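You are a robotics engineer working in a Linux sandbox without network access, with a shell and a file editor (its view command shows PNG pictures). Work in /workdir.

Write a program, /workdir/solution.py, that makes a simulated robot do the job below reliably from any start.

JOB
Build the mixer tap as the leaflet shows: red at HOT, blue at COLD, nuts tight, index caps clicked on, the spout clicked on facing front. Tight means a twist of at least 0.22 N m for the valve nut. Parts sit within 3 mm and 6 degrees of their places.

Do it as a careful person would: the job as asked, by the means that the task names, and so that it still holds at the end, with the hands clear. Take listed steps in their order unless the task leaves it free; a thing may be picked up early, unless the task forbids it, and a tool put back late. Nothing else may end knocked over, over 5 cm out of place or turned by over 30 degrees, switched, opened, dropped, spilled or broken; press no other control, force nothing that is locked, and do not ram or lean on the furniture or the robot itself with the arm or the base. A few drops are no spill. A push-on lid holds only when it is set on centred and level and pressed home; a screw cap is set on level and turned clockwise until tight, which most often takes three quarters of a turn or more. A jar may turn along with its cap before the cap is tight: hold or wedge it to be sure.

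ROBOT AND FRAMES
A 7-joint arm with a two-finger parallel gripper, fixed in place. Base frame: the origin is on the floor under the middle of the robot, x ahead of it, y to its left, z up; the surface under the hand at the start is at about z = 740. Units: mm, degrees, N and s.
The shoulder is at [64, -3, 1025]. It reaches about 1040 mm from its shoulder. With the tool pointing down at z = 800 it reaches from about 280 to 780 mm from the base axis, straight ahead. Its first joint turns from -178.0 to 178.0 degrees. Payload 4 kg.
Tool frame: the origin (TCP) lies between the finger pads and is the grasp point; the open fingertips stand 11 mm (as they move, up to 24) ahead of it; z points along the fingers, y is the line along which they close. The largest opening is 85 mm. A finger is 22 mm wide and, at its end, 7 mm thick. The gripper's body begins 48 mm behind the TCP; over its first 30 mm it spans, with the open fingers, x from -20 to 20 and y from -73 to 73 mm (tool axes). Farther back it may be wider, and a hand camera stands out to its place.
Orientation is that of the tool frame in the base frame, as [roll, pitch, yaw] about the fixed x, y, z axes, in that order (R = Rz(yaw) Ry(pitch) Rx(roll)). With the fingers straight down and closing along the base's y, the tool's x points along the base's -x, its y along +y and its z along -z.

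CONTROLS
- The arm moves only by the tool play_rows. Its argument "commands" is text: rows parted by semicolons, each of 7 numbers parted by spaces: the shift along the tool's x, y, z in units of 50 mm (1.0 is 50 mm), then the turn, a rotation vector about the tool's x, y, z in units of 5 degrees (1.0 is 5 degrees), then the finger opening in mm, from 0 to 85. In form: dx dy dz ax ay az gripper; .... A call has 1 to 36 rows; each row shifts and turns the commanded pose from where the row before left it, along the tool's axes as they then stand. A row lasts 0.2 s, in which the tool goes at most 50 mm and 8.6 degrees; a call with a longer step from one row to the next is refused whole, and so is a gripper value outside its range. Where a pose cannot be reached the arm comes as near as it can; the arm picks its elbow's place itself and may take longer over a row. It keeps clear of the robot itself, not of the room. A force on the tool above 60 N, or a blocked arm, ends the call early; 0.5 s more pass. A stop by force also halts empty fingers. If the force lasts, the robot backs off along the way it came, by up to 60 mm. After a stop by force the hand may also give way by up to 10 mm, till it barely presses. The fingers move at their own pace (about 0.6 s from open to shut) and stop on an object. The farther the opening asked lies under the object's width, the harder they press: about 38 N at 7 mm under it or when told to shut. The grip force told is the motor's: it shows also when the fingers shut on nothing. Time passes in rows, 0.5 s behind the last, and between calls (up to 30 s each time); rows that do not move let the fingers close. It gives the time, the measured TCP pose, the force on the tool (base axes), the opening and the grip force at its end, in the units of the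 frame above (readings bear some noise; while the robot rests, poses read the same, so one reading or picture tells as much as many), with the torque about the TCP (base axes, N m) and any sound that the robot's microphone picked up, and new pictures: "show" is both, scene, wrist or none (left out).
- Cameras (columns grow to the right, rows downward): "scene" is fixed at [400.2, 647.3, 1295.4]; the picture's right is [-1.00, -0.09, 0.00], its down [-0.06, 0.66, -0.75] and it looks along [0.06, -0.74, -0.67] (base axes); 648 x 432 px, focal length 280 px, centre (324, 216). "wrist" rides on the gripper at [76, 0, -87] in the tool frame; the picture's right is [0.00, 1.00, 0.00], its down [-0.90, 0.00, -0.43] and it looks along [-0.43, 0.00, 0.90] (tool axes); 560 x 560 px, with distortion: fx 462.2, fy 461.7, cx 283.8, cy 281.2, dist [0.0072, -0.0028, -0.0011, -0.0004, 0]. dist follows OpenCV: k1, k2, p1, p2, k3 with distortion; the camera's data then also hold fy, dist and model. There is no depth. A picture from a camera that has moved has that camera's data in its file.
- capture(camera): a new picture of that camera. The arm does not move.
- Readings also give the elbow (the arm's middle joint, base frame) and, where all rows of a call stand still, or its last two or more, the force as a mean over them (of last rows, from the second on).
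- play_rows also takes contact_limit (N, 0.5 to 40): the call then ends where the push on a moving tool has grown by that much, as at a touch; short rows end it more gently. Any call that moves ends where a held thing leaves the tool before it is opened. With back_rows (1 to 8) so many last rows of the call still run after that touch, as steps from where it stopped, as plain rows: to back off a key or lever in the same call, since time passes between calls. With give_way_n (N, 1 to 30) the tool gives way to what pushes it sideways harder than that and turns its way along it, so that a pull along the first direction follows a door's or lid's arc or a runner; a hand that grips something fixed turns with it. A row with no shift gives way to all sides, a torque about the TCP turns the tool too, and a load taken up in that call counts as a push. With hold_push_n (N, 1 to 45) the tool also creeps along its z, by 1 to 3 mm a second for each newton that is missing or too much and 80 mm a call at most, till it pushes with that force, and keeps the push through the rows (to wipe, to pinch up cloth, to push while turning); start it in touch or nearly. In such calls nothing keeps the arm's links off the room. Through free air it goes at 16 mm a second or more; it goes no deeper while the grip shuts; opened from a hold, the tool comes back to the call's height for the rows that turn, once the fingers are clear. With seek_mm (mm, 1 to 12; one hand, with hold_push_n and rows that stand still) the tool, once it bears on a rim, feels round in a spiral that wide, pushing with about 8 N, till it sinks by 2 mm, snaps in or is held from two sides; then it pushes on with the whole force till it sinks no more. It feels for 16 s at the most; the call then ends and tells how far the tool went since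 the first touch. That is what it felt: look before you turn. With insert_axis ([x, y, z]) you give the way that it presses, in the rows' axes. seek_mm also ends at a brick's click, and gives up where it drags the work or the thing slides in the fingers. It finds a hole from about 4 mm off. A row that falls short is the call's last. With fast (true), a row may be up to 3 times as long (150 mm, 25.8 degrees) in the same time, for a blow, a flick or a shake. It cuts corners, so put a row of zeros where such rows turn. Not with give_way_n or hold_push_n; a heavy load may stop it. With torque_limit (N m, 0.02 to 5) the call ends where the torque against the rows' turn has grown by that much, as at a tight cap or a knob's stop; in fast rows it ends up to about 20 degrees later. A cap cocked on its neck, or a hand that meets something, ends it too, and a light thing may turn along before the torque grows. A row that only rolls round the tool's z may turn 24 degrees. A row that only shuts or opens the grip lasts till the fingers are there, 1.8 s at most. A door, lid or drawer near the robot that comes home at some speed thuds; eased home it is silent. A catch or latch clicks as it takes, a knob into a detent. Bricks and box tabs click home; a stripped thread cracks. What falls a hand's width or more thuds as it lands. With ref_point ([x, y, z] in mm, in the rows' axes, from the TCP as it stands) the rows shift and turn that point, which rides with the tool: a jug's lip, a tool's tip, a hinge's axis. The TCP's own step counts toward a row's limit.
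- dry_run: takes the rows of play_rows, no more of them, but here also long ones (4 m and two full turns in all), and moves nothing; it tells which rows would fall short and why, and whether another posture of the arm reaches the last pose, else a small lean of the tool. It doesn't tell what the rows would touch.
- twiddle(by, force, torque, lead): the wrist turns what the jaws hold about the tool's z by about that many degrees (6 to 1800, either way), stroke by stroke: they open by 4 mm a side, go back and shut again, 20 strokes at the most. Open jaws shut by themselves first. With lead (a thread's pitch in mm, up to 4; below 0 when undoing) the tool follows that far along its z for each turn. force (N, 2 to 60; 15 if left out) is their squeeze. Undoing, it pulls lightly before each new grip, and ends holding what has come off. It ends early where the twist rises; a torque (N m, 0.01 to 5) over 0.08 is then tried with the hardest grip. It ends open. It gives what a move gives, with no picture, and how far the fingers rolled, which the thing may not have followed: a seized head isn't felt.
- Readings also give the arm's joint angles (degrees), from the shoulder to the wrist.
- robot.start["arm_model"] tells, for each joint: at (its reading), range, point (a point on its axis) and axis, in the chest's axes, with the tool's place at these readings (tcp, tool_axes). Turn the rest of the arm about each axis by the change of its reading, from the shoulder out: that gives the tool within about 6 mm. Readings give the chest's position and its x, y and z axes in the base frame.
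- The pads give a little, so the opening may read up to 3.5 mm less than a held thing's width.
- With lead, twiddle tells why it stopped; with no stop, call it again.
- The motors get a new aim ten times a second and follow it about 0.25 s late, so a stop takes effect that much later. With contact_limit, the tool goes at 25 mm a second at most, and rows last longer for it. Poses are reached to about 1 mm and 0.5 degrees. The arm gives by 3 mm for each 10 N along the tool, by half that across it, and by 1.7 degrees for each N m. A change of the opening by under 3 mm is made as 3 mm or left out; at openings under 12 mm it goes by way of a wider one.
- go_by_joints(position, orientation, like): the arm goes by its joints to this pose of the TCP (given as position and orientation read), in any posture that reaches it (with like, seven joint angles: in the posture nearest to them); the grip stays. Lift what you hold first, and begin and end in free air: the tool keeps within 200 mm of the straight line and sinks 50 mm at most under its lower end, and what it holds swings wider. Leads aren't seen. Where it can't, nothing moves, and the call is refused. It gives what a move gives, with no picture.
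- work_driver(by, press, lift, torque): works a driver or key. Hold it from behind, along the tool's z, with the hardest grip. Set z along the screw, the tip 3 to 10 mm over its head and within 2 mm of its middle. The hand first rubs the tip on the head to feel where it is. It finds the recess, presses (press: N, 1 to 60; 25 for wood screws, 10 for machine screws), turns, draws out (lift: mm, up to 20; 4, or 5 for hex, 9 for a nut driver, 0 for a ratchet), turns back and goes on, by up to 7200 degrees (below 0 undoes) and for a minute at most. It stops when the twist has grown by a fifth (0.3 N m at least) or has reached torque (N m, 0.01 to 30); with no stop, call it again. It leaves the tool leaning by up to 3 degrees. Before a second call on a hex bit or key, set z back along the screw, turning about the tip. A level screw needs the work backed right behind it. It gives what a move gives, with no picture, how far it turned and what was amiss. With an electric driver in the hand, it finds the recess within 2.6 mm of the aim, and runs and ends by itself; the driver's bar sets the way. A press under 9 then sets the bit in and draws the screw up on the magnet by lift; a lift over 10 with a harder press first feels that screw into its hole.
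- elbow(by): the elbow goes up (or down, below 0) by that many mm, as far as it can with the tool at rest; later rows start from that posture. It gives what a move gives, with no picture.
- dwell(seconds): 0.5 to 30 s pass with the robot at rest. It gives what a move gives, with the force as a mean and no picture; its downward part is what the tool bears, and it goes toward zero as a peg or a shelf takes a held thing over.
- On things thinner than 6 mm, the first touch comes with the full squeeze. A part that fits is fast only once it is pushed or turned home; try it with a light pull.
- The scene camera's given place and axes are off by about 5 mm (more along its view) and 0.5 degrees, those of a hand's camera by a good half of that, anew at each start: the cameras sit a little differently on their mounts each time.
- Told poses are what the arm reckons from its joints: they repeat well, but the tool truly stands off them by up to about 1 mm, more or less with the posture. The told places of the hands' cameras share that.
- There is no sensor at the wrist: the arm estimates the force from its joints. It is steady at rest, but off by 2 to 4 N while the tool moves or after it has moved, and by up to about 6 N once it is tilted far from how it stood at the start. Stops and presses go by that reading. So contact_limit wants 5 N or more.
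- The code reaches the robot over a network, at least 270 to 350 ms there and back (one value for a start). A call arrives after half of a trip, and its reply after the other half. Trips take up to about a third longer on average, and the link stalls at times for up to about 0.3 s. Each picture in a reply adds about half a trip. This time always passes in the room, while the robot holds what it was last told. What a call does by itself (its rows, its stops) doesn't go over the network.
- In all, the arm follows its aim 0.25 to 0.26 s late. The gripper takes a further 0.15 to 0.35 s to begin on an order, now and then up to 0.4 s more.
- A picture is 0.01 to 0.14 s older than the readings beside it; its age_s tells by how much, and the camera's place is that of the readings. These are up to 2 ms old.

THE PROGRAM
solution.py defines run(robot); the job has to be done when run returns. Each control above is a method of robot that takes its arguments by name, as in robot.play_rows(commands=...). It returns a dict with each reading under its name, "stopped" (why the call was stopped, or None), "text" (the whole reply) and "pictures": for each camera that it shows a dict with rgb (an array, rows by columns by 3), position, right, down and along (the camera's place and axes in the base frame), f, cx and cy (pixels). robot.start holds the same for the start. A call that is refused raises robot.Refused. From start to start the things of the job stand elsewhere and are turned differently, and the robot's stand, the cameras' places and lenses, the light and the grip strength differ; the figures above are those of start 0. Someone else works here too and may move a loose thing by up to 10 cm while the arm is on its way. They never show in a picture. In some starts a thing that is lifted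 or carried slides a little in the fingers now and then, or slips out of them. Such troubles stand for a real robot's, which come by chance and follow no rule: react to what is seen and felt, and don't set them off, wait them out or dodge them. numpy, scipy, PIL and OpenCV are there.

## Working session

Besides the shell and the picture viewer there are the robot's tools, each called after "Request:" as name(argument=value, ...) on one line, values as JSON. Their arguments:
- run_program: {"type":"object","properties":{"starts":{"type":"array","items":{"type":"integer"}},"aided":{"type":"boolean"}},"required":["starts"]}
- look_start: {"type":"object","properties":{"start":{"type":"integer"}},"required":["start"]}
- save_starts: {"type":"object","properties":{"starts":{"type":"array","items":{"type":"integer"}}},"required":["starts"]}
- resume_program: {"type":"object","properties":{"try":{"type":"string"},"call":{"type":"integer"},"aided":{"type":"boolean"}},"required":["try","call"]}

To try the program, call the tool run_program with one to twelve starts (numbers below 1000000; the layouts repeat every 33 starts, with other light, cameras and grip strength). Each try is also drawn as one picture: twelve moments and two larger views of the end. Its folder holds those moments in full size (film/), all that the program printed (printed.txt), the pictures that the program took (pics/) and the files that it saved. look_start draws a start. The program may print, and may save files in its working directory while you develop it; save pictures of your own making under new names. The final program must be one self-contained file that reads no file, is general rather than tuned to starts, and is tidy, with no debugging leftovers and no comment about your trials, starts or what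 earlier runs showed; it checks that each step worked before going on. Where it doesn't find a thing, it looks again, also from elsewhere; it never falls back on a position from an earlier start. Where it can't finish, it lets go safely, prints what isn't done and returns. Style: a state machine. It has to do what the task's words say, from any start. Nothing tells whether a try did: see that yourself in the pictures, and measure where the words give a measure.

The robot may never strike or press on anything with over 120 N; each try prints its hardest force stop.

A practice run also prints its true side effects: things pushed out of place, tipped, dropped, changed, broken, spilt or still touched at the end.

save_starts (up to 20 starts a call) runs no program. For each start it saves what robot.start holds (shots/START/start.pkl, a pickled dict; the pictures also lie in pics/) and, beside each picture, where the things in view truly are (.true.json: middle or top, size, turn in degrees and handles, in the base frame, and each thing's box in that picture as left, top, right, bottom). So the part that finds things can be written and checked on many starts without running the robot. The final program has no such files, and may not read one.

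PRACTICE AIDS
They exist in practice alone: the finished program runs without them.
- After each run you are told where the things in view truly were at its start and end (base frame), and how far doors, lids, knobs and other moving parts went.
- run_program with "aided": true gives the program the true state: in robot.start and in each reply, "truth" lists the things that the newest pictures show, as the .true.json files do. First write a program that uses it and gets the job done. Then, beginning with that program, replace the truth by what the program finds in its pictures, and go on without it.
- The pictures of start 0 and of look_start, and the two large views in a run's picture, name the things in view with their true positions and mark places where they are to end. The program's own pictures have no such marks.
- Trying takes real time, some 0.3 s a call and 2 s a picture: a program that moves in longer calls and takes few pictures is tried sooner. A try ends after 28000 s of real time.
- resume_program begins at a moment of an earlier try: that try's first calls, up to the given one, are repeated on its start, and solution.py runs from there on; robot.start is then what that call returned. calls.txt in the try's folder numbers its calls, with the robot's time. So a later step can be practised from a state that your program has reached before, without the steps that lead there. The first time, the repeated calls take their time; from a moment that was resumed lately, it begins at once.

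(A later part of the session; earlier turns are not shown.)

```bash
cd /workdir && grep -n "tap \[" runs/050_start341/log.txt | cut -c1-200 | head -3; awk 'NR>=420 && NR<=450' runs/050_start341/log.txt | cut -c1-220; echo ...; awk 'NR>=520 && NR<=600' runs/050_start341/log.txt | grep -v "capture\|go_b" | cut -c1-220; cat src/48_world.py
```

```text
53:   tap [600.7, 65.5, 740.0] -0.39 [0.0, 0.0, 0.0, 0.0, 0.0, 0.0] [('spout', [727.3, -59.0], np.float32(0.21))]
70:   tap [599.8, 69.1, 740.2] 0.08 [-2.9, 0.5, 0.2, 0.3, 0.0, -0.1] [('valve nut', [646.0, 279.4], 1.75), ('blue index cap', [562.8, -240.4], 1.62), ('bearing ring', [602.0, 432.4], 1.61), ('red inde
180:   tap [599.8, 69.1, 740.2] 0.08 [-2.9, 0.5, 0.2, 0.3, 0.0, -0.1] [('valve nut', [646.2, 279.0], 1.68), ('blue index cap', [563.0, -239.9], 1.62), ('bearing ring', [601.1, 432.6], 1.61), ('red ind
   #351 play t905 {'contact_limit': 14.0} aim [830.8, 28.6, 775.3] at [788.6, 13.0, 769.5] [-180.0, -2.0, 20.6] F [-1.8, 0.2, 0.8] T [0.0, -0.21, -0.08] g 63.6 q3 2 
   #352 play t907  aim [788.6, 12.8, 769.3] at [788.6, 13.2, 769.5] [-180.0, -2.0, 20.6] F [-1.5, -0.3, 0.1] T [0.09, -0.16, -0.1] g 49.6 q3 2 
   #353 play t910  aim [788.6, 12.8, 769.3] at [830.7, 28.8, 775.7] [177.2, -9.8, 20.9] F [-1.7, 0.6, -1.4] T [0.11, 0.0, -0.21] g 49.6 q3 2 
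   #354 play t912  aim [830.8, 28.6, 775.3] at [830.6, 29.0, 820.5] [177.2, -9.8, 20.9] F [-1.7, 0.5, -1.9] T [0.09, -0.08, -0.21] g 49.6 q3 2 
CARRY valve shroud cold
   #355 play t918 {'contact_limit': 14.0} aim [830.8, 28.6, 820.3] at [830.3, 29.1, 940.5] [175.7, -15.1, 21.2] F [-1.2, -1.0, -1.7] T [0.27, -0.05, -0.09] g 34.0 q3 1 heard: thud | stopped in row 12: the held thing left
SETBACK valve shroud cold it slipped out of the fingers
COUNT_SETBACK valve shroud cold it slipped out of the fingers
WITHDRAW valve shroud cold
   #356 play t920  aim [830.3, 29.1, 940.5] at [830.2, 29.0, 940.4] [175.8, -15.0, 21.1] F [-2.2, 0.0, -0.3] T [0.1, -0.26, -0.19] g 47.7 q3 1 
SEARCH valve shroud cold
   #357 play t922  aim [830.3, 29.1, 940.5] at [830.2, 29.0, 940.4] [175.8, -15.0, 21.1] F [-2.1, 0.0, -0.3] T [0.1, -0.26, -0.19] g 85.1 q3 1 
   #358 go_b t925  aim [450.3, 374.7, 1078.8] at [450.1, 374.8, 1079.3] [179.9, -25.5, 43.9] F [0.3, -0.1, 0.3] T [0.01, 0.21, -0.01] g 85.1 q3 -3 
   #359 capture 61
   #360 go_b t928  aim [442.6, 164.1, 1078.8] at [442.7, 163.4, 1079.0] [179.8, -25.5, 23.1] F [-0.9, 0.3, 0.1] T [0.07, 0.21, -0.01] g 85.1 q3 5 
   #361 capture 62
   #362 go_b t931  aim [456.5, -42.1, 1080.0] at [456.0, -42.8, 1080.1] [-179.8, -22.5, -6.0] F [-1.4, 1.3, -0.7] T [-0.12, -0.02, -0.1] g 85.1 q3 8 
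   #363 capture 63
   #364 go_b t934  aim [442.2, -246.6, 1078.8] at [442.1, -246.7, 1078.6] [179.9, -25.3, -32.7] F [-1.2, 0.0, 0.2] T [0.16, -0.06, -0.06] g 85.1 q3 4 
   #365 capture 64
   #366 go_b t938  aim [719.2, -254.2, 1078.8] at [719.2, -254.0, 1078.4] [-179.9, -25.4, -21.1] F [-3.0, -0.4, -1.0] T [0.0, -0.12, 0.01] g 85.1 q3 2 
   #367 capture 65
   #368 go_b t940  aim [718.7, -43.4, 1078.8] at [718.5, -43.4, 1079.3] [179.7, -25.3, -3.8] F [-1.5, -0.7, -1.5] T [0.23, 0.02, 0.01] g 85.1 q3 0 
   #369 capture 66
   #370 go_b t943  aim [721.1, 166.9, 1078.8] at [721.0, 165.9, 1078.4] [-180.0, -25.6, 14.2] F [-0.7, 0.6, -0.4] T [0.0, 0.24, -0.21] g 85.1 q3 -1 
   #371 capture 67
   #372 go_b t946  aim [725.7, 379.0, 1078.8] at [725.6, 378.6, 1078.7] [-179.9, -25.3, 29.4] F [-0.8, -0.4, 0.1] T [0.17, 0.12, -0.03] g 85.1 q3 -0 
   #373 capture 68
   #374 go_b t953  aim [561.5, 234.3, 1036.8] at [561.6, 234.2, 1036.6] [-179.6, -49.4, 24.7] F [0.1, 0.0, -0.9] T [0.2, 0.16, -0.11] g 85.1 q3 -2 
   #375 capture 69
   #376 go_b t956  aim [545.1, 48.3, 1036.8] at [544.6, 48.9, 1037.0] [-179.9, -49.6, 5.6] F [-2.4, 0.6, -1.2] T [0.02, -0.01, -0.29] g 85.1 q3 -3 
...
EXAMINE valve shroud cold
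   suspects [([808.7, 61.6, 752.9], 0, 0.13), ([808.2, 61.3, 753.0], 0, 0.0)]
   #450 play t1160  aim [594.2, -478.8, 1069.7] at [594.1, -478.9, 1069.6] [179.8, -34.2, -41.6] F [-2.9, -1.5, 0.6] T [0.21, 0.06, -0.15] g 85.1 q3 0 
   #452 play t1172 {'contact_limit': 14.0} aim [733.2, 137.9, 945.0] at [733.0, 138.2, 858.3] [179.6, -58.4, -44.9] F [-3.6, 0.7, 0.9] T [-0.06, 0.16, 0.0] g 85.1 q3 4 
   #454 play t1179 {'contact_limit': 14.0} aim [733.2, 137.9, 858.8] at [732.9, 138.0, 1004.8] [179.6, -58.4, -45.0] F [-3.0, -0.8, -1.5] T [-0.12, -0.04, 0.02] g 85.1 q3 1 
   #457 play t1194 {'contact_limit': 14.0} aim [797.6, 50.6, 990.0] at [797.8, 50.9, 902.4] [179.9, -19.2, 44.6] F [-1.4, 0.0, 1.6] T [-0.04, 0.21, -0.02] g 85.1 q3 -2 
COUNT_SETBACK valve shroud cold it cannot be fitted from where it lies, at a tilt of 0 degrees
PICK_UP valve shroud cold
   fallen [808.7, 61.8, 753.6] axis [0.0, 0.0, 1.0] S 0.19
   #461 play t1206  aim [777.4, 59.0, 979.9] at [777.6, 59.1, 979.9] [-179.8, -25.3, 4.9] F [-1.4, 0.2, -1.6] T [0.1, -0.06, -0.12] g 64.0 q3 0 
   #463 play t1217 {'contact_limit': 14.0} aim [799.9, 13.7, 930.0] at [799.6, 13.3, 828.5] [-180.0, -32.8, 79.7] F [-0.4, 0.1, -0.1] T [0.16, -0.03, 0.09] g 64.0 q3 -4 
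   #464 play t1220 {'contact_limit': 14.0} aim [799.9, 13.7, 828.9] at [803.7, 34.4, 797.2] [179.9, -32.8, 79.8] F [-0.4, 0.5, 1.5] T [-0.08, 0.1, 0.06] g 64.0 q3 -4 
   #465 play t1222 {'contact_limit': 10.0} aim [803.6, 33.8, 797.4] at [807.5, 54.0, 766.1] [179.9, -32.8, 79.8] F [-0.4, 0.0, 0.6] T [-0.01, 0.05, 0.05] g 64.0 q3 -4 
   #466 play t1224  aim [807.3, 53.9, 766.0] at [807.1, 54.1, 766.0] [-179.9, -32.8, 79.7] F [1.0, 0.5, 0.6] T [-0.05, 0.12, 0.15] g 48.8 q3 -4 
   #467 play t1227  aim [807.3, 53.9, 766.0] at [807.4, 54.3, 810.6] [-180.0, -32.8, 79.7] F [0.1, -0.1, -1.3] T [0.13, 0.09, -0.09] g 48.8 q3 -4 
SET_DOWN valve shroud cold
   hold lean 33 [-7.2, -0.0, 25.6] [0]
   #468 play t1236 {'contact_limit': 14.0} aim [807.3, 53.9, 811.0] at [807.3, 54.4, 974.4] [172.9, -34.4, 83.9] F [0.2, 0.9, -1.7] T [-0.01, 0.11, -0.02] g 48.8 q3 -2 
   #470 play t1245 {'contact_limit': 14.0} aim [587.9, -158.5, 975.0] at [587.8, -158.9, 846.5] [-179.9, -32.9, 74.3] F [0.6, -0.6, 2.4] T [0.06, 0.22, 0.13] g 38.4 q3 -2 stopped in row 14: the held thing left the tool; 
SETBACK valve shroud cold it slipped out of the fingers
COUNT_SETBACK valve shroud cold it slipped out of the fingers
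WITHDRAW valve shroud cold
   #471 play t1247  aim [587.8, -158.9, 846.5] at [587.9, -158.7, 846.4] [-179.9, -32.9, 74.3] F [0.5, -0.4, 2.7] T [0.0, 0.22, 0.11] g 52.8 q3 -2 
   #472 play t1249  aim [587.8, -158.9, 846.5] at [580.4, -184.6, 888.3] [-179.9, -32.9, 74.3] F [0.2, 0.7, -1.2] T [0.08, 0.1, -0.02] g 52.8 q3 -1 
SEARCH valve shroud cold
   #473 play t1251  aim [580.5, -185.1, 888.5] at [580.4, -184.5, 888.1] [-179.9, -32.9, 74.3] F [0.2, 0.7, -1.2] T [0.09, 0.1, -0.02] g 85.1 q3 -1 


# ---------------------------------------------------------------- what is known of the bench

class World:
    """The tap, the spout's stand, the leaflet, the loose parts and the parts already fitted."""

    def __init__(self):
        self.tap = self.stand = self.leaflet = None
        self.hot_side = 1
        self.loose = []
        self.fitted = []
        self.upright = []       # places of loose parts that are known to stand the right way up

    def station(self, name, height=0.0):
        side = {"hot": self.hot_side, "middle": 0, "cold": -self.hot_side}[name]
        return self.tap.point([0, side * SOCKET_Y, height])

    def seated(self, kind, name):
        """A part as it is to end on the tap. The spout's outlet then points to the front."""
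        return Thing(self.station(name, kind.seat), self.tap.yaw + 90, kind)

    def fitted_at(self, kind, name):
        return next((part for part in self.fitted if part.kind is kind and apart(part.place, self.station(name)) < 6),
                    None)

    def twist(self, part):
        """How far a fitted handle or spout is turned from the way it is to stand."""
        return wrap(part.yaw - self.tap.yaw - 90, 90 if part.kind is HANDLE else 360)

    def blocks(self, without=None):
        """Everything that stands on the bench but for one part, as blocks in the base frame."""
        fixed = ((self.tap, BODY_BLOCKS), (self.stand, STAND_BLOCKS), (self.leaflet, LEAFLET_BLOCKS))
        groups = [thing.blocks(blocks) for thing, blocks in fixed if thing]
        groups += [part.blocks(part_blocks(part.kind)) for part in self.loose + self.fitted
                   if not (without and part.kind is without.kind and apart(part.place, without.place) < 6)]
        return np.vstack(groups + [[column(0, 0, 1500, BENCH - 100)]])

    def top(self, name):
        """How high a station reaches with what is fitted on it."""
        return max(top for x, y, _, _, top, *_ in self.blocks() if apart((x, y), self.station(name)) < 2) - BENCH

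    def around(self, part):
        """The blocks but for a part and what it sits on, which the fingers are made to pass closely."""
        blocks = self.blocks(without=part)
        under = (np.hypot(*(blocks[:, :2] - part.place[:2]).T) < 2) | (
            (blocks[:, 4] < part.place[2]) & (blocks[:, 2] == 0))
        return blocks[~under]

    def ground(self, points):
        """The height of the bench, the plate or the stand's board under each point, their very edges left out."""
        on_plate = np.all(np.abs(self.tap.local(points)[..., :2]) < (53, 148), axis=-1)
        on_board = np.all(np.abs(self.stand.local(points)[..., :2] - (0, ARCH)) < (23, 83), axis=-1)
        return BENCH + PLATE_HEIGHT * on_plate + STAND_HEIGHT * on_board

    def open_bench(self, place):
        """Whether one of the tap's parts can stand here: near the plate, but not on it, the stand or the leaflet."""
        taken = ((self.tap, (-60, -155), (60, 155)), (self.stand, (-30, -30), (30, 150)),
                 (self.leaflet, (0, -LEAFLET_WIDTH / 2), (400, LEAFLET_WIDTH / 2)))
        return abs(self.tap.local(place)[1]) < 680 and not any(
            thing and np.all((thing.local(place)[:2] > low) & (thing.local(place)[:2] < high))
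            for thing, low, high in taken)

    def trusts(self, part):
        return any(apart(part.place, place) < 6 for place in self.upright)

    def clear_spot(self, kind, spots):
        """Forgets the loose parts that were taken to stand where a part with these outline spots is."""
        def free(place):
            return np.hypot(*(np.atleast_2d(spots) - place)[:, :2].T).min() > 12.5

        self.loose = [part for part in self.loose if free(part.place) and not part.kind is kind is SPOUT]
        self.upright = [place for place in self.upright if free(place)]

    def sightings(self, view, half=340):
        """The loose parts in a view. The tap and the leaflet's drawings are masked first."""
        for name in ("hot", "middle", "cold"):
            view.hide(self.station(name) + rim_points([(0, 0, 13, 26), (0, 0, 90, 26), (0, 0, 120, 12)])[0])
        if self.leaflet:
            view.hide(self.leaflet.point([(LEAFLET_SLOPE * z + 10, side * (LEAFLET_WIDTH / 2 - 10), z)
                                          for z in (0, min(LEAFLET_HEIGHT, 0.6 * (view.position[2] - BENCH)))
                                          for side in (-1, 1)]))
        return [part for part in find_parts(view, half) if self.open_bench(part.place)]

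    def take_stock(self, views):
        """Replaces the small loose parts by those in these views."""
        seen = [part for view in views for part in self.sightings(view)]
        support = [sum(other.score for other in seen if other.kind is part.kind and apart(other.place, part.place) < 6)
                   for part in seen]
        for part, total in zip(seen, support):
            part.score += 0.2 * (total - part.score)
        self.loose = strongest(seen) + [part for part in self.loose if part.kind is SPOUT]

    def notice(self, view, half):
        """Adds the parts in a view that stand where none was known."""
        self.loose += [part for part in self.sightings(view, half)
                       if all(apart(part.place, other.place) > 25 for other in self.loose)]
```

```bash
cd /workdir && ls runs/050_start341/pics | sed -n '1,3p;160,175p'; cat dev/lib.py | head -60
```

```text
000_scene.json
000_scene.png
000_wrist.json
442_wrist.png
444_wrist.json
444_wrist.png
449_wrist.json
449_wrist.png
454_wrist.json
454_wrist.png
456_wrist.json
456_wrist.png
466_wrist.json
466_wrist.png
468_wrist.json
468_wrist.png
470_wrist.json
470_wrist.png
472_wrist.json
import sys,glob,pickle,time
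exec(''.join(open(f).read() for f in sorted(glob.glob('/workdir/src/[1-5]*.py'))))
def shots(run):
    S=pickle.load(open(glob.glob(f'/workdir/runs/{run}*/shots.pkl')[0],'rb'))
    for x in S: x['pic']['rgb']=cv2.imdecode(x['pic']['rgb'],1)
    return S
def mk(x): return View(x['pic'],x['pose'],x['gap'],x['mount'])
def sheet(ims,name,cols=4,size=None):
    ims=[cv2.resize(i,(size,size),interpolation=cv2.INTER_AREA) if size else i for i in ims]
    while len(ims)%cols: ims.append(ims[0]*0)
    cv2.imwrite(f'/workdir/view/{name}.png',np.vstack([np.hstack(ims[k:k+cols]) for k in range(0,len(ims),cols)])[...,::-1])
KINDS={k.name:k for k in SMALL_KINDS+[SPOUT]}
def cases(runs=('023_start76','023_start78','023_start83','023_start84','023_start85','023_start86','023_start87')):
    out=[]
    for r in runs:
        last=None
        for x in shots(r):
            if isinstance(x['state'],tuple):
                if last!=x['state']: out.append(dict(run=r,kind=KINDS[x['state'][1]],t=x['state'][2],shots=[]))
                last=x['state']; out[-1]['shots'].append(x)
    return out
def draw(x,kind,place,axes,size=140,h=62):
    v=mk(x); T=np.array(outline(kind),float); eye=(v.position-place)@axes; rays=T[:,:3]-eye
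    P=T[:,:3]+T[:,13:14]*unit(np.cross(T[:,3:6],rays)); vis=np.maximum(T[:,6:9]@unit(eye),T[:,9:12]@unit(eye))>T[:,12]
    px=v.project(P@axes.T+place); c=px.mean(0)
    if kind is SPOUT: h=170
    k=size/(2*h); im=cv2.warpAffine(x['pic']['rgb'],np.array([[k,0,size/2-k*c[0]],[0,k,size/2-k*c[1]]]),(size,size),flags=cv2.INTER_CUBIC)
    for q in ((px-c)*k+size/2)[vis&(T[:,14]==0)]: cv2.circle(im,tuple(np.round(q*16).astype(int).tolist()),10,(0,255,0),-1,cv2.LINE_AA,4)
    return im
```

View /workdir/runs/050_start341/film.png

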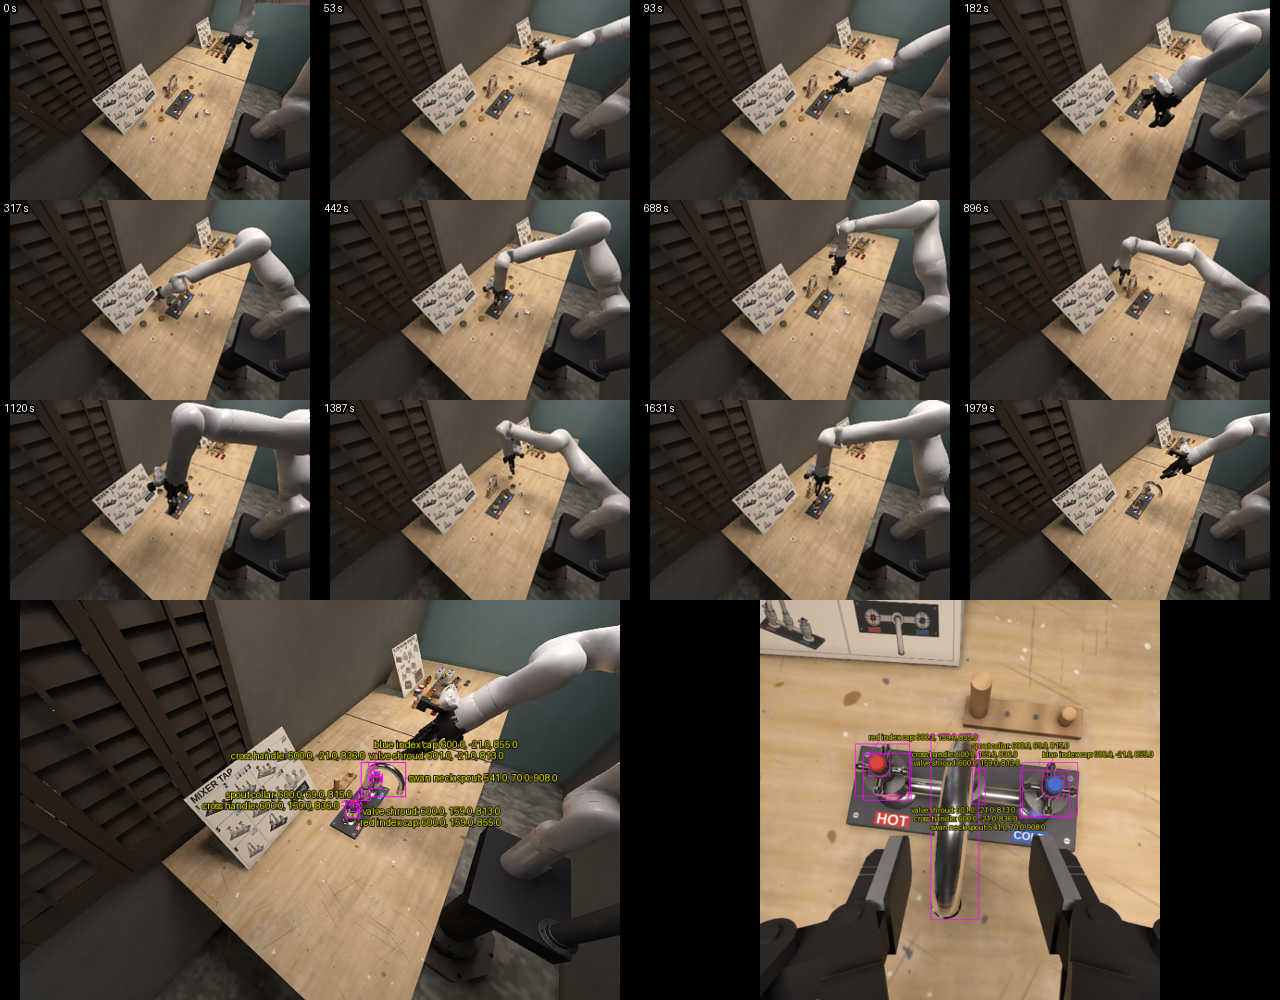

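```bash
cd /workdir && grep -c "stopped on its way" runs/04[0-9]*/log.txt runs/050*/log.txt | grep -v ":0" | head -20; grep -h -B1 "^SETBACK.*stopped on its way" runs/04[0-9]*/log.txt runs/050*/log.txt | grep "#" | cut -c1-260 | head -20
```

```text
runs/041_start253/log.txt:2
runs/045_start323/log.txt:40
runs/050_start341/log.txt:2
   #294 play t796 {'contact_limit': 14.0} aim [700.5, 226.3, 814.0] at [703.1, 230.5, 782.8] [-179.0, -0.7, 19.6] F [-1.2, -0.6, 0.4] T [0.07, -0.15, -0.1] g 63.2 q3 -1 stopped in row 6: TOUCH
   #520 play t1363  aim [562.4, -252.7, 975.0] at [450.1, -368.8, 951.5] [-167.4, -28.2, -58.5] F [-0.3, 1.0, -0.2] T [-0.17, 0.11, -0.06] g 23.2 q3 -14 out of reach, approached as far as the arm can: row 28 (row 28: joint 5, 7 at its end (1 is at the shoulder
   #521 play t1365  aim [450.1, -368.8, 951.5] at [450.2, -368.7, 951.4] [-167.4, -28.2, -58.5] F [-0.2, 1.1, 0.0] T [-0.15, 0.14, -0.06] g 23.2 q3 -14 out of reach, approached as far as the arm can: row 1 (row 1: joint 5, 7 at its end (1 is at the shoulder); 
   #522 play t1366  aim [450.2, -368.7, 951.4] at [449.6, -368.3, 952.0] [-167.0, -28.7, -58.7] F [-0.4, -0.5, 0.3] T [0.0, 0.18, 0.0] g 23.2 q3 -15 out of reach, approached as far as the arm can: row 1 (row 1: joint 5, 7 at its end (1 is at the shoulder); sho
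   #523 play t1368  aim [449.6, -368.3, 952.0] at [449.7, -368.4, 952.0] [-167.1, -28.7, -58.7] F [-0.5, -0.4, 0.4] T [0.0, 0.18, 0.0] g 23.2 q3 -15 out of reach, approached as far as the arm can: row 1 (row 1: joint 5, 7 at its end (1 is at the shoulder); sho
   #524 play t1369  aim [449.7, -368.4, 952.0] at [449.8, -368.4, 951.2] [-166.7, -28.6, -58.8] F [-0.4, -0.1, 0.1] T [-0.02, 0.07, -0.03] g 23.2 q3 -16 out of reach, approached as far as the arm can: row 1 (row 1: joint 5, 7 at its end (1 is at the shoulder);
   #525 play t1371  aim [449.8, -368.4, 951.2] at [449.8, -368.4, 951.2] [-166.8, -28.6, -58.8] F [-0.6, -0.1, 0.0] T [-0.04, 0.05, -0.02] g 23.2 q3 -16 out of reach, approached as far as the arm can: row 1 (row 1: joint 5, 7 at its end (1 is at the shoulder);
   #526 play t1372  aim [449.8, -368.4, 951.2] at [449.8, -368.4, 951.2] [-166.8, -28.6, -58.8] F [-0.5, -0.1, 0.1] T [-0.02, 0.08, -0.03] g 23.2 q3 -16 out of reach, approached as far as the arm can: row 1 (row 1: joint 5, 7 at its end (1 is at the shoulder);
   #527 play t1374  aim [449.8, -368.4, 951.2] at [449.7, -368.5, 951.5] [-166.4, -29.1, -59.0] F [-1.3, 0.3, 0.0] T [-0.2, -0.08, 0.03] g 23.2 q3 -17 out of reach, approached as far as the arm can: row 1 (row 1: joint 5, 7 at its end (1 is at the shoulder); s
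   #528 play t1376  aim [449.7, -368.5, 951.5] at [449.7, -368.5, 951.5] [-166.4, -29.1, -59.0] F [-1.3, 0.3, 0.0] T [-0.21, -0.09, 0.05] g 23.2 q3 -17 out of reach, approached as far as the arm can: row 1 (row 1: joint 5, 7 at its end (1 is at the shoulder); 
   #529 play t1377  aim [449.7, -368.5, 951.5] at [449.8, -368.8, 950.8] [-166.1, -29.1, -59.1] F [-0.8, -0.2, -0.6] T [-0.09, -0.02, -0.01] g 23.2 q3 -18 out of reach, approached as far as the arm can: row 1 (row 1: joint 5, 7 at its end (1 is at the shoulder
   #530 play t1379  aim [449.8, -368.8, 950.8] at [449.9, -368.8, 950.9] [-166.1, -29.1, -59.1] F [-0.7, -0.2, -0.6] T [-0.11, -0.02, -0.01] g 23.2 q3 -18 out of reach, approached as far as the arm can: row 1 (row 1: joint 5, 7 at its end (1 is at the shoulder
   #531 play t1380  aim [449.9, -368.8, 950.9] at [450.0, -369.0, 950.3] [-165.8, -29.0, -59.8] F [-0.3, -0.2, -0.5] T [-0.11, 0.17, -0.03] g 23.2 q3 -18 out of reach, approached as far as the arm can: row 1 (row 1: joint 5, 7 at its end (1 is at the shoulder)
   #532 play t1382  aim [450.0, -369.0, 950.3] at [449.9, -369.0, 950.3] [-165.8, -29.0, -59.8] F [-0.3, -0.2, -0.6] T [-0.12, 0.16, -0.03] g 23.2 q3 -18 out of reach, approached as far as the arm can: row 1 (row 1: joint 5, 7 at its end (1 is at the shoulder)
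   #533 play t1384  aim [449.9, -369.0, 950.3] at [449.7, -369.1, 950.6] [-165.4, -29.5, -59.9] F [-1.0, -1.1, 0.1] T [0.05, 0.09, -0.03] g 23.2 q3 -19 out of reach, approached as far as the arm can: row 1 (row 1: joint 5, 7 at its end (1 is at the shoulder); 
   #534 play t1385  aim [449.7, -369.1, 950.6] at [449.8, -369.2, 950.6] [-165.4, -29.5, -59.9] F [-1.0, -1.1, 0.1] T [0.05, 0.08, -0.03] g 23.2 q3 -19 out of reach, approached as far as the arm can: row 1 (row 1: joint 5, 7 at its end (1 is at the shoulder); 
   #535 play t1387  aim [449.8, -369.2, 950.6] at [449.6, -369.4, 949.8] [-165.1, -29.4, -60.1] F [-1.0, -0.9, -0.1] T [0.04, -0.09, 0.03] g 23.2 q3 -20 out of reach, approached as far as the arm can: row 1 (row 1: joint 5, 7 at its end (1 is at the shoulder);
   #536 play t1388  aim [449.6, -369.4, 949.8] at [449.7, -369.4, 950.0] [-165.1, -29.4, -60.1] F [-0.8, -0.9, -0.1] T [0.02, -0.08, 0.02] g 23.2 q3 -20 out of reach, approached as far as the arm can: row 1 (row 1: joint 5, 7 at its end (1 is at the shoulder);
   #537 play t1390  aim [449.7, -369.4, 950.0] at [449.8, -369.5, 950.1] [-164.8, -29.4, -60.2] F [-0.3, -0.8, -0.2] T [-0.03, -0.01, -0.02] g 23.2 q3 -20 out of reach, approached as far as the arm can: row 1 (row 1: joint 5, 7 at its end (1 is at the shoulder
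   #538 play t1392  aim [449.8, -369.5, 950.1] at [449.6, -369.4, 949.7] [-164.8, -29.4, -60.2] F [-0.5, -0.9, -0.2] T [0.0, 0.0, 0.06] g 23.2 q3 -20 out of reach, approached as far as the arm can: row 1 (row 1: joint 5, 7 at its end (1 is at the shoulder); sh
```

```bash
cd /workdir && cat dev/t46.py && cat src/40_eye.py src/45_find.py
```

```text
import sys; A=sys.argv[1:]; sys.argv=sys.argv[:1]
__name__='x'; exec(open('/workdir/dev/t_hard.py').read())
lay,step,tilt=map(int,A[:3]); d,arm,w=world(33+lay); kind=STEPS[step][0]
for k,st in STEPS[:step]:
    w.fitted.append(w.seated(k,st)); w.loose.remove(next(p for p in w.loose if p.kind is k))
w.loose.remove(next(p for p in w.loose if p.kind is kind))
if len(A)>3: w.stand=Thing(w.tap.point([125,125,12]),d['yaw']+180,SPOUT); w.loose[-1]=w.stand
P=Planner(arm,w); print(kind.name,'tap',w.tap.place.round(),w.tap.yaw,'leaflet',w.tap.local(w.leaflet.place).round())
t0=time.time()
for x in (170,130,112,90,78,66,42,28,-28,-42,-68):
    s=''
    for y in range(200,-201,-25):
        axes=about_z(37*x+y)@about_y(tilt); f=Fallen(kind,np.zeros(3),axes); p=w.tap.point([x,y,0]); p[2]=w.ground(p)
        f.foot=p-at_height(f.waist,f.spots[:,2].min())
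        if clearance([IN_PLACE],balls(f.spots+UP,0),w.blocks())<=0: s+='#'; continue
        s+='p' if P.pick(f) else 'd' if P.drag(f) else 'X'
    print('%4d'%x,s,flush=True)
print(time.time()-t0)


# ---------------------------------------------------------------- pictures

EDGE_FLOOR = 0.035      # a change of log brightness per mm below which an edge counts for little


class View:
    """A picture of the hand camera, with the lens's distortion taken out and the fingers masked."""

    def __init__(self, picture, pose, gap, mount):
        self.lens = np.array([[picture["f"], 0, picture["cx"]],
                              [0, picture.get("fy", picture["f"]), picture["cy"]], [0, 0, 1]])
        rgb = np.asarray(picture["rgb"], np.float32)
        self.size = rgb.shape[1::-1]
        maps = cv2.initUndistortRectifyMap(self.lens, np.array(picture.get("dist", [0.0] * 5), float),
                                           None, self.lens, self.size, cv2.CV_32FC1)
        rgb = cv2.remap(rgb, *maps, cv2.INTER_CUBIC, borderMode=cv2.BORDER_REPLICATE)
        self.light = np.log(cv2.GaussianBlur(np.maximum(rgb, 0), (0, 0), 0.7) + 20)
        u, _, v = np.linalg.svd(np.array([picture[k] for k in ("right", "down", "along")], float))
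        self.told = np.array(picture["position"], float), u @ v
        self.remount(mount)
        self.clear = np.zeros(rgb.shape[:2], np.uint8)
        self.clear[3:-3, 3:-3] = 1
        spheres = hand_spheres(gap)
        for side in (-1, 1):
            finger = spheres[(side * spheres[:, 1] > 0) & (spheres[:, 2] > -52)]
            corners = finger[:, None, :3] + finger[:, None, 3:] * np.vstack([np.eye(3), -np.eye(3)])
            self.hide(corners.reshape(-1, 3) @ pose[1].T + pose[0], 27)

    def remount(self, mount):
        """Corrects the told camera pose by a shift and a turn in the camera's own axes."""
        self.position = self.told[0] + mount[:3] @ self.told[1]
        self.axes = turn(mount[3:]) @ self.told[1]

    def project(self, points):
        local = (points - self.position) @ (self.lens @ self.axes).T
        return local[..., :2] / np.maximum(local[..., 2:], 1.0)

    def sample(self, image, pixels):
        """The image's values at the pixels; zero outside the picture."""
        flat = pixels.reshape(-1, 2).astype(np.float32)
        padded = np.resize(flat, (-(-len(flat) // 1024), 1024, 2))
        values = cv2.remap(image, padded, None, cv2.INTER_LINEAR)
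        return values.reshape(-1, *image.shape[2:])[:len(flat)].reshape(pixels.shape[:-1] + image.shape[2:])

    def hide(self, points, margin=7):
        """Masks the outline of a convex body."""
        hull = cv2.convexHull(np.clip(self.project(points), -3000, 3000).round().astype(np.int32))
        cv2.fillConvexPoly(self.clear, hull, 0)
        cv2.polylines(self.clear, [hull], True, 0, margin)

    def middle(self):
        """The point of the bench in the middle of the picture."""
        return self.position + self.axes[2] * (BENCH - self.position[2]) / self.axes[2, 2]

    def level(self, image, centre, half):
        """The image on the level plane through `centre`: a square of 1 mm cells, x along its rows."""
        corner = centre - [half, half, 0] - self.position
        to_picture = self.lens @ self.axes @ np.column_stack([[1, 0, 0], [0, 1, 0], corner])
        return cv2.warpPerspective(image, to_picture, (2 * half + 1,) * 2,
                                   flags=cv2.INTER_LINEAR | cv2.WARP_INVERSE_MAP)


def edge_field(light, clear, floor):
    """Edge directions as cosine and sine of the doubled angle, weighted up to 1 whatever their contrast."""
    dx, dy = (cv2.Sobel(light, cv2.CV_32F, *order, scale=1 / 8) for order in ((1, 0), (0, 1)))
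    xx, yy, xy = (cv2.transform(a * b, np.ones((1, 3))) for a, b in ((dx, dx), (dy, dy), (dx, dy)))
    strongest = cv2.dilate(xx + yy, np.ones((5, 5), np.uint8))
    weight = clear / (np.sqrt((xx + yy) * strongest) + floor ** 2)
    return (xx - yy) * weight, 2 * xy * weight


class Patch:
    """A square of the bench in one view. It scores where level circles lie, whatever their contrast."""

    def __init__(self, view, centre, half):
        self.view, self.centre, self.half = view, at_height(centre, BENCH), int(half)
        pixels_per_mm = view.lens[0, 0] / np.linalg.norm(self.centre - view.position)
        self.light = cv2.GaussianBlur(view.light, (0, 0), max(0.3, 0.45 * (pixels_per_mm - 1)))
        self.levels = {}

    def at(self, offset):
        """Edges, colours and the unmasked cells on a shifted level."""
        key = tuple(np.round(offset, 1))
        if key not in self.levels:
            light = self.view.level(self.light, self.centre + offset, self.half)
            clear = self.view.level(self.view.clear, self.centre + offset, self.half)
            clear = cv2.erode(clear, np.ones((3, 3), np.uint8))
            self.levels[key] = *edge_field(light, clear, EDGE_FLOOR), light, clear
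        return self.levels[key]

    @staticmethod
    def ring(inner, outer):
        """Weights that sum to 1 over a ring, and the angle of each cell."""
        n = int(outer + 2)
        y, x = np.mgrid[-n:n + 1, -n:n + 1]
        weight = np.clip(np.minimum(np.hypot(x, y) - inner, outer - np.hypot(x, y)) + 1, 0, 1)
        return weight / weight.sum(), np.arctan2(y, x)

    @staticmethod
    def match(image, kernel):
        return cv2.filter2D(image.astype(np.float32), -1, kernel, borderType=cv2.BORDER_CONSTANT)

    def rim(self, offset, radius):
        cosine, sine = self.at(offset)[:2]
        weight, angle = self.ring(radius, radius)
        return self.match(cosine, weight * np.cos(2 * angle)) + self.match(sine, weight * np.sin(2 * angle))

    def rims(self, rims, yaw=0.0):
        """Mean score of rims (x, y, height, radius) of a thing that is turned by yaw."""
        scores = [self.rim(about_z(yaw) @ rim[:3], rim[3]) for rim in np.array(rims, float)]
        return np.mean([(score + cv2.dilate(score, np.ones((3, 3), np.uint8))) / 2 for score in scores], axis=0)

    def tint(self, colour, height, inner, outer):
        """The share of a ring that has this colour."""
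        light, clear = self.at([0, 0, height])[2:]
        return self.match(tinted(light, colour) * clear, self.ring(inner, outer)[0])

    def spokes(self, height, inner, outer):
        """How strongly four spokes show; a complex score whose phase is four times their direction."""
        cosine, sine = self.at([0, 0, height])[:2]
        weight, angle = self.ring(inner, outer)
        total = 0
        for part, wave in ((1, np.cos(4 * angle)), (1j, np.sin(4 * angle))):
            total = total - part * (self.match(cosine, weight * wave * np.cos(2 * angle))
                                    + self.match(sine, weight * wave * np.sin(2 * angle)))
        return total

    def peaks(self, score, least):
        """(score, cell, place on the bench) of the local maxima, best first."""
        rows, columns = np.nonzero((score >= least) & (score == cv2.dilate(score, np.ones((15, 15), np.uint8))))
        found = [(float(score[r, c]), (r, c), self.centre + [c - self.half, r - self.half, 0])
                 for r, c in zip(rows, columns)]
        return sorted(found, key=lambda peak: -peak[0])


def tinted(light, colour):
    """How surely each pixel is red or blue, from 0 to 1."""
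    red, green, blue = np.moveaxis(light, -1, 0)
    excess = red - 2 * green + blue - 0.15 if colour == "red" else blue - red - 0.1
    if colour == "red":
        excess = np.minimum(excess, red - green - 0.15)
    return np.clip(excess / 0.15, 0, 1)


def rim_points(rims):
    """Points round rims (x, y, height, radius), and the outward direction at each."""
    points, outward = [], []
    for x, y, height, radius in rims:
        angles = np.linspace(0, 2 * np.pi, int(np.clip(4 * radius, 24, 64)), endpoint=False)
        outward.append(np.column_stack([np.cos(angles), np.sin(angles), 0 * angles]))
        points.append([x, y, height] + radius * outward[-1])
    return np.vstack(points), np.vstack(outward)


def find_edges(view, points, outward, reach):
    """The strongest edge within `reach` mm across a rim at each point: its pixel, normal and weight."""
    pixels = view.project(points)
    tangent = view.project(points + np.cross(UP, outward)) - pixels
    normal = unit(tangent[:, ::-1] * [1, -1])
    scale = view.lens[0, 0] / np.linalg.norm(points.mean(0) - view.position)
    steps = np.arange(-1, 1.01, 1 / 12) * (max(reach * scale, 1.5) + 0.5)
    across = pixels[:, None] + steps[:, None] * normal[:, None]

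    def slope(direction):
        ahead, behind = (view.sample(view.light, across + k * direction[:, None]) for k in (0.7, -0.7))
        return np.sum((ahead - behind) ** 2, axis=-1)

    strength = np.sqrt(np.maximum(slope(normal) - slope(unit(tangent)), 0))
    best = np.clip(strength.argmax(1), 1, len(steps) - 2)
    before, peak, after = (strength[np.arange(len(best)), best + k] for k in (-1, 0, 1))
    shift = steps[best] + (steps[1] - steps[0]) * np.clip(
        (before - after) / np.minimum(2 * (before - 2 * peak + after), -1e-6), -1, 1)
    seen = view.sample(view.clear, across).min(1) * (peak >= np.maximum(before, after))
    return pixels + shift[:, None] * normal, normal, seen * np.clip(peak / 0.15, 0, 1) ** 2


def adjust(views, model, guess, spread, reaches=(3.0, 1.5, 1.0, 0.7)):
    """Fits parameters so that a model's rims lie on the edges in the views.

    model(parameters, view) gives the rims' points and outward directions; `spread` says how far
    each parameter may be off its guess. Returns them and the share of the points that found an edge.
    """
    guess, spread = np.array(guess, float), np.array(spread, float)
    best = guess
    for reach in reaches:
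        edges = [find_edges(view, *model(best, view), reach) for view in views]

        def misses(parameters):
            return [np.sum((view.project(model(parameters, view)[0]) - pixels) * normal, axis=1)
                    for view, (pixels, normal, _) in zip(views, edges)]

        weights = np.concatenate([weight for _, _, weight in edges])
        best = least_squares(lambda x: np.r_[np.concatenate(misses(x)) * weights, 0.3 * (x - guess) / spread],
                             best, loss="cauchy", f_scale=0.4 + 0.3 * reach, x_scale=spread, max_nfev=8).x
    return best, float(np.mean(weights * (np.abs(np.concatenate(misses(best))) < 1.2)))


# ---------------------------------------------------------------- finding things in pictures

SURE = 0.42     # least score of a sighting


def part_scores(patch, kind, foot=0.0):
    """How well each cell of a patch shows a part of this kind standing upright: 0 to 1."""
    cues = [patch.rims([rim]) for rim in kind.level_rims(foot)]
    top = foot + kind.rims[0][0]
    if kind is HANDLE:
        cues = [(cues[0] + cues[1]) / 2, np.minimum(6 * np.abs(patch.spokes(foot + ARM_HEIGHT, 14, 24)), 1)]
    elif kind in (RED_VALVE, BLUE_VALVE):
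        cues.append(np.minimum(1.4 * patch.tint(kind.colour, top, 6.5, 9.5), 1))
    elif kind.colour:
        cues.append(patch.tint(kind.colour, top, 0, 6) ** 3 * (1 - 4 * patch.tint(kind.colour, top, 11.5, 13)))
    else:
        cues = [cues[0] * (0.6 + 0.4 * cues[1])]
    return np.prod(np.maximum(cues, 0), axis=0) ** (1 / len(cues))


def strongest(things):
    """Of things that claim the same spot, only the best seen is kept."""
    kept = []
    for thing in sorted(things, key=lambda t: -t.score):
        if all(apart(thing.place, k.place) > 0.75 * (thing.kind.shape[0][0] + k.kind.shape[0][0]) for k in kept):
            kept.append(thing)
    return kept


def find_parts(view, half):
    """The small parts that stand on the bench in a view, each to about a millimetre."""
    patch = Patch(view, view.middle(), half)
    found = strongest([Thing(place, 0.0, kind, score) for kind in SMALL_KINDS
                       for score, _, place in patch.peaks(part_scores(patch, kind), SURE)])
    for part in found:
        if part.kind is HANDLE:
            part.yaw = handle_yaw(view, part.place)
    return found


def find_again(view, part):
    """The part near where it was, measured on its rims, or None. Here a faint sight of it is enough."""
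    patch = Patch(view, part.place, 55)
    for _, _, place in patch.peaks(part_scores(patch, part.kind), 0.55 * SURE):
        if apart(place, part.place) < 20:
            place = locate(view, Thing(place), part.kind.level_rims())
            return Thing(place, handle_yaw(view, place) if part.kind is HANDLE else 0.0)
    return None


def handle_yaw(view, foot):
    spokes = Patch(view, foot, 30).spokes(foot[2] - BENCH + ARM_HEIGHT, 14, 24)
    return float(np.degrees(np.angle(spokes[30, 30])) / 4)


def locate(view, thing, rims, spread=(3, 3, 0.01)):
    """The thing's place, refined on its rims."""
    points, outward = rim_points(rims)
    points, outward = thing.point(points), outward @ about_z(thing.yaw).T
    return thing.place + adjust([view], lambda x, _: (points + x, outward), np.zeros(3), spread)[0]


def find_sockets(view):
    patch = Patch(view, view.middle(), 340)
    return [place for _, _, place in patch.peaks(patch.rims(SOCKET_RIMS), 0.45)[:4]]


def plate_between(first, second):
    """The plate that two sockets would stand on, its front towards the robot."""
    middle, across = (first + second) / 2, bearing(first - second) + 90
    return Thing(middle, wrap(across - bearing(middle), 180) + bearing(middle))


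def hot_side(view, tap):
    """The side of the red label (+1 left, -1 right), or None if the two labels do not show."""
    for hot in (1, -1):
        shares = []
        for colour, side in (("red", hot), ("blue", -hot)):
            label = tap.point([(LABEL[0] + x, side * SOCKET_Y + y, LABEL[1])
                               for x in range(-8, 9, 2) for y in range(-18, 19, 2)])
            shares.append(tinted(view.sample(view.light, view.project(label)), colour).mean())
        if np.mean(shares) > 0.17:
            return hot
    return None


def find_leaflet(views, tap):
    """The middle of the leaflet's lower edge and the way it leans, or None. Paper is greyer than wood."""
    front = tap.point([(x, y, 0) for x in range(-200, -70, 10) for y in range(-200, 201, 10)])
    maps = []
    for view in views:
        warmth = cv2.blur(view.light[..., 0] - view.light[..., 2], (5, 5))
        maps.append((warmth, view.project(front)))
    wood = np.median(np.concatenate([view.sample(warmth, pixels)[view.sample(view.clear, pixels) > 0]
                                     for view, (warmth, pixels) in zip(views, maps)]))
    paper = [np.clip((wood - 0.14 - warmth) / 0.06, -1, 1) * view.clear for view, (warmth, _) in zip(views, maps)]
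    half = LEAFLET_WIDTH / 2
    outline = ([((LEAFLET_SLOPE * 15, y, 15), (-15, y, 0)) for y in np.linspace(15 - half, half - 15, 12)]
               + [((LEAFLET_SLOPE * z, side * (half - 12), z), (LEAFLET_SLOPE * z, side * (half + 12), z))
                  for side in (-1, 1) for z in (15, 40, 65, 90)])
    inside, outside = np.array(outline, float).transpose(1, 0, 2)

    def best_fit(xs, ys, yaws):
        places = tap.point([(x, y, 0) for x in xs for y in ys])
        fits = []
        for yaw in yaws:
            within, without = (places[:, None] + points @ about_z(yaw).T for points in (inside, outside))
            score = sum((view.sample(image, view.project(within)) - view.sample(image, view.project(without)))
                        .mean(1) for view, image in zip(views, paper))
            near = score >= score.max() - 0.03
            fits.append(Thing(places[near].mean(0), yaw, score=score.max()))
        return max(fits, key=lambda thing: thing.score)

    rough = best_fit(np.arange(0, 420, 14), np.arange(-600, 601, 14), tap.yaw + np.arange(-30, 31, 4))
    x, y, _ = tap.local(rough.place)
    steps = np.arange(-21, 22, 3)
    leaflet = best_fit(x + steps, y + steps, rough.yaw + np.arange(-4, 4.1, 1))
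    return leaflet if leaflet.score > 1 else None


def fit_camera(views, tap):
    """Fits the camera's mount and the tap's place together. Returns the mount, the tap and the fit's share."""
    points, outward = rim_points(BODY_RIMS)

    def model(x, view):
        view.remount(x[4:])
        rotation = about_z(x[3])
        return points @ rotation.T + x[:3], outward @ rotation.T

    x, share = adjust(views, model, [*tap.place, tap.yaw] + [0] * 6, [3, 3, 1, 1, 3, 3, 3, 0.3, 0.3, 0.3],
                      (7, 6, 5, 4, 3, 2, 1.5, 1, 0.7))
    return x[4:], Thing(x[:3], x[3]), share
```

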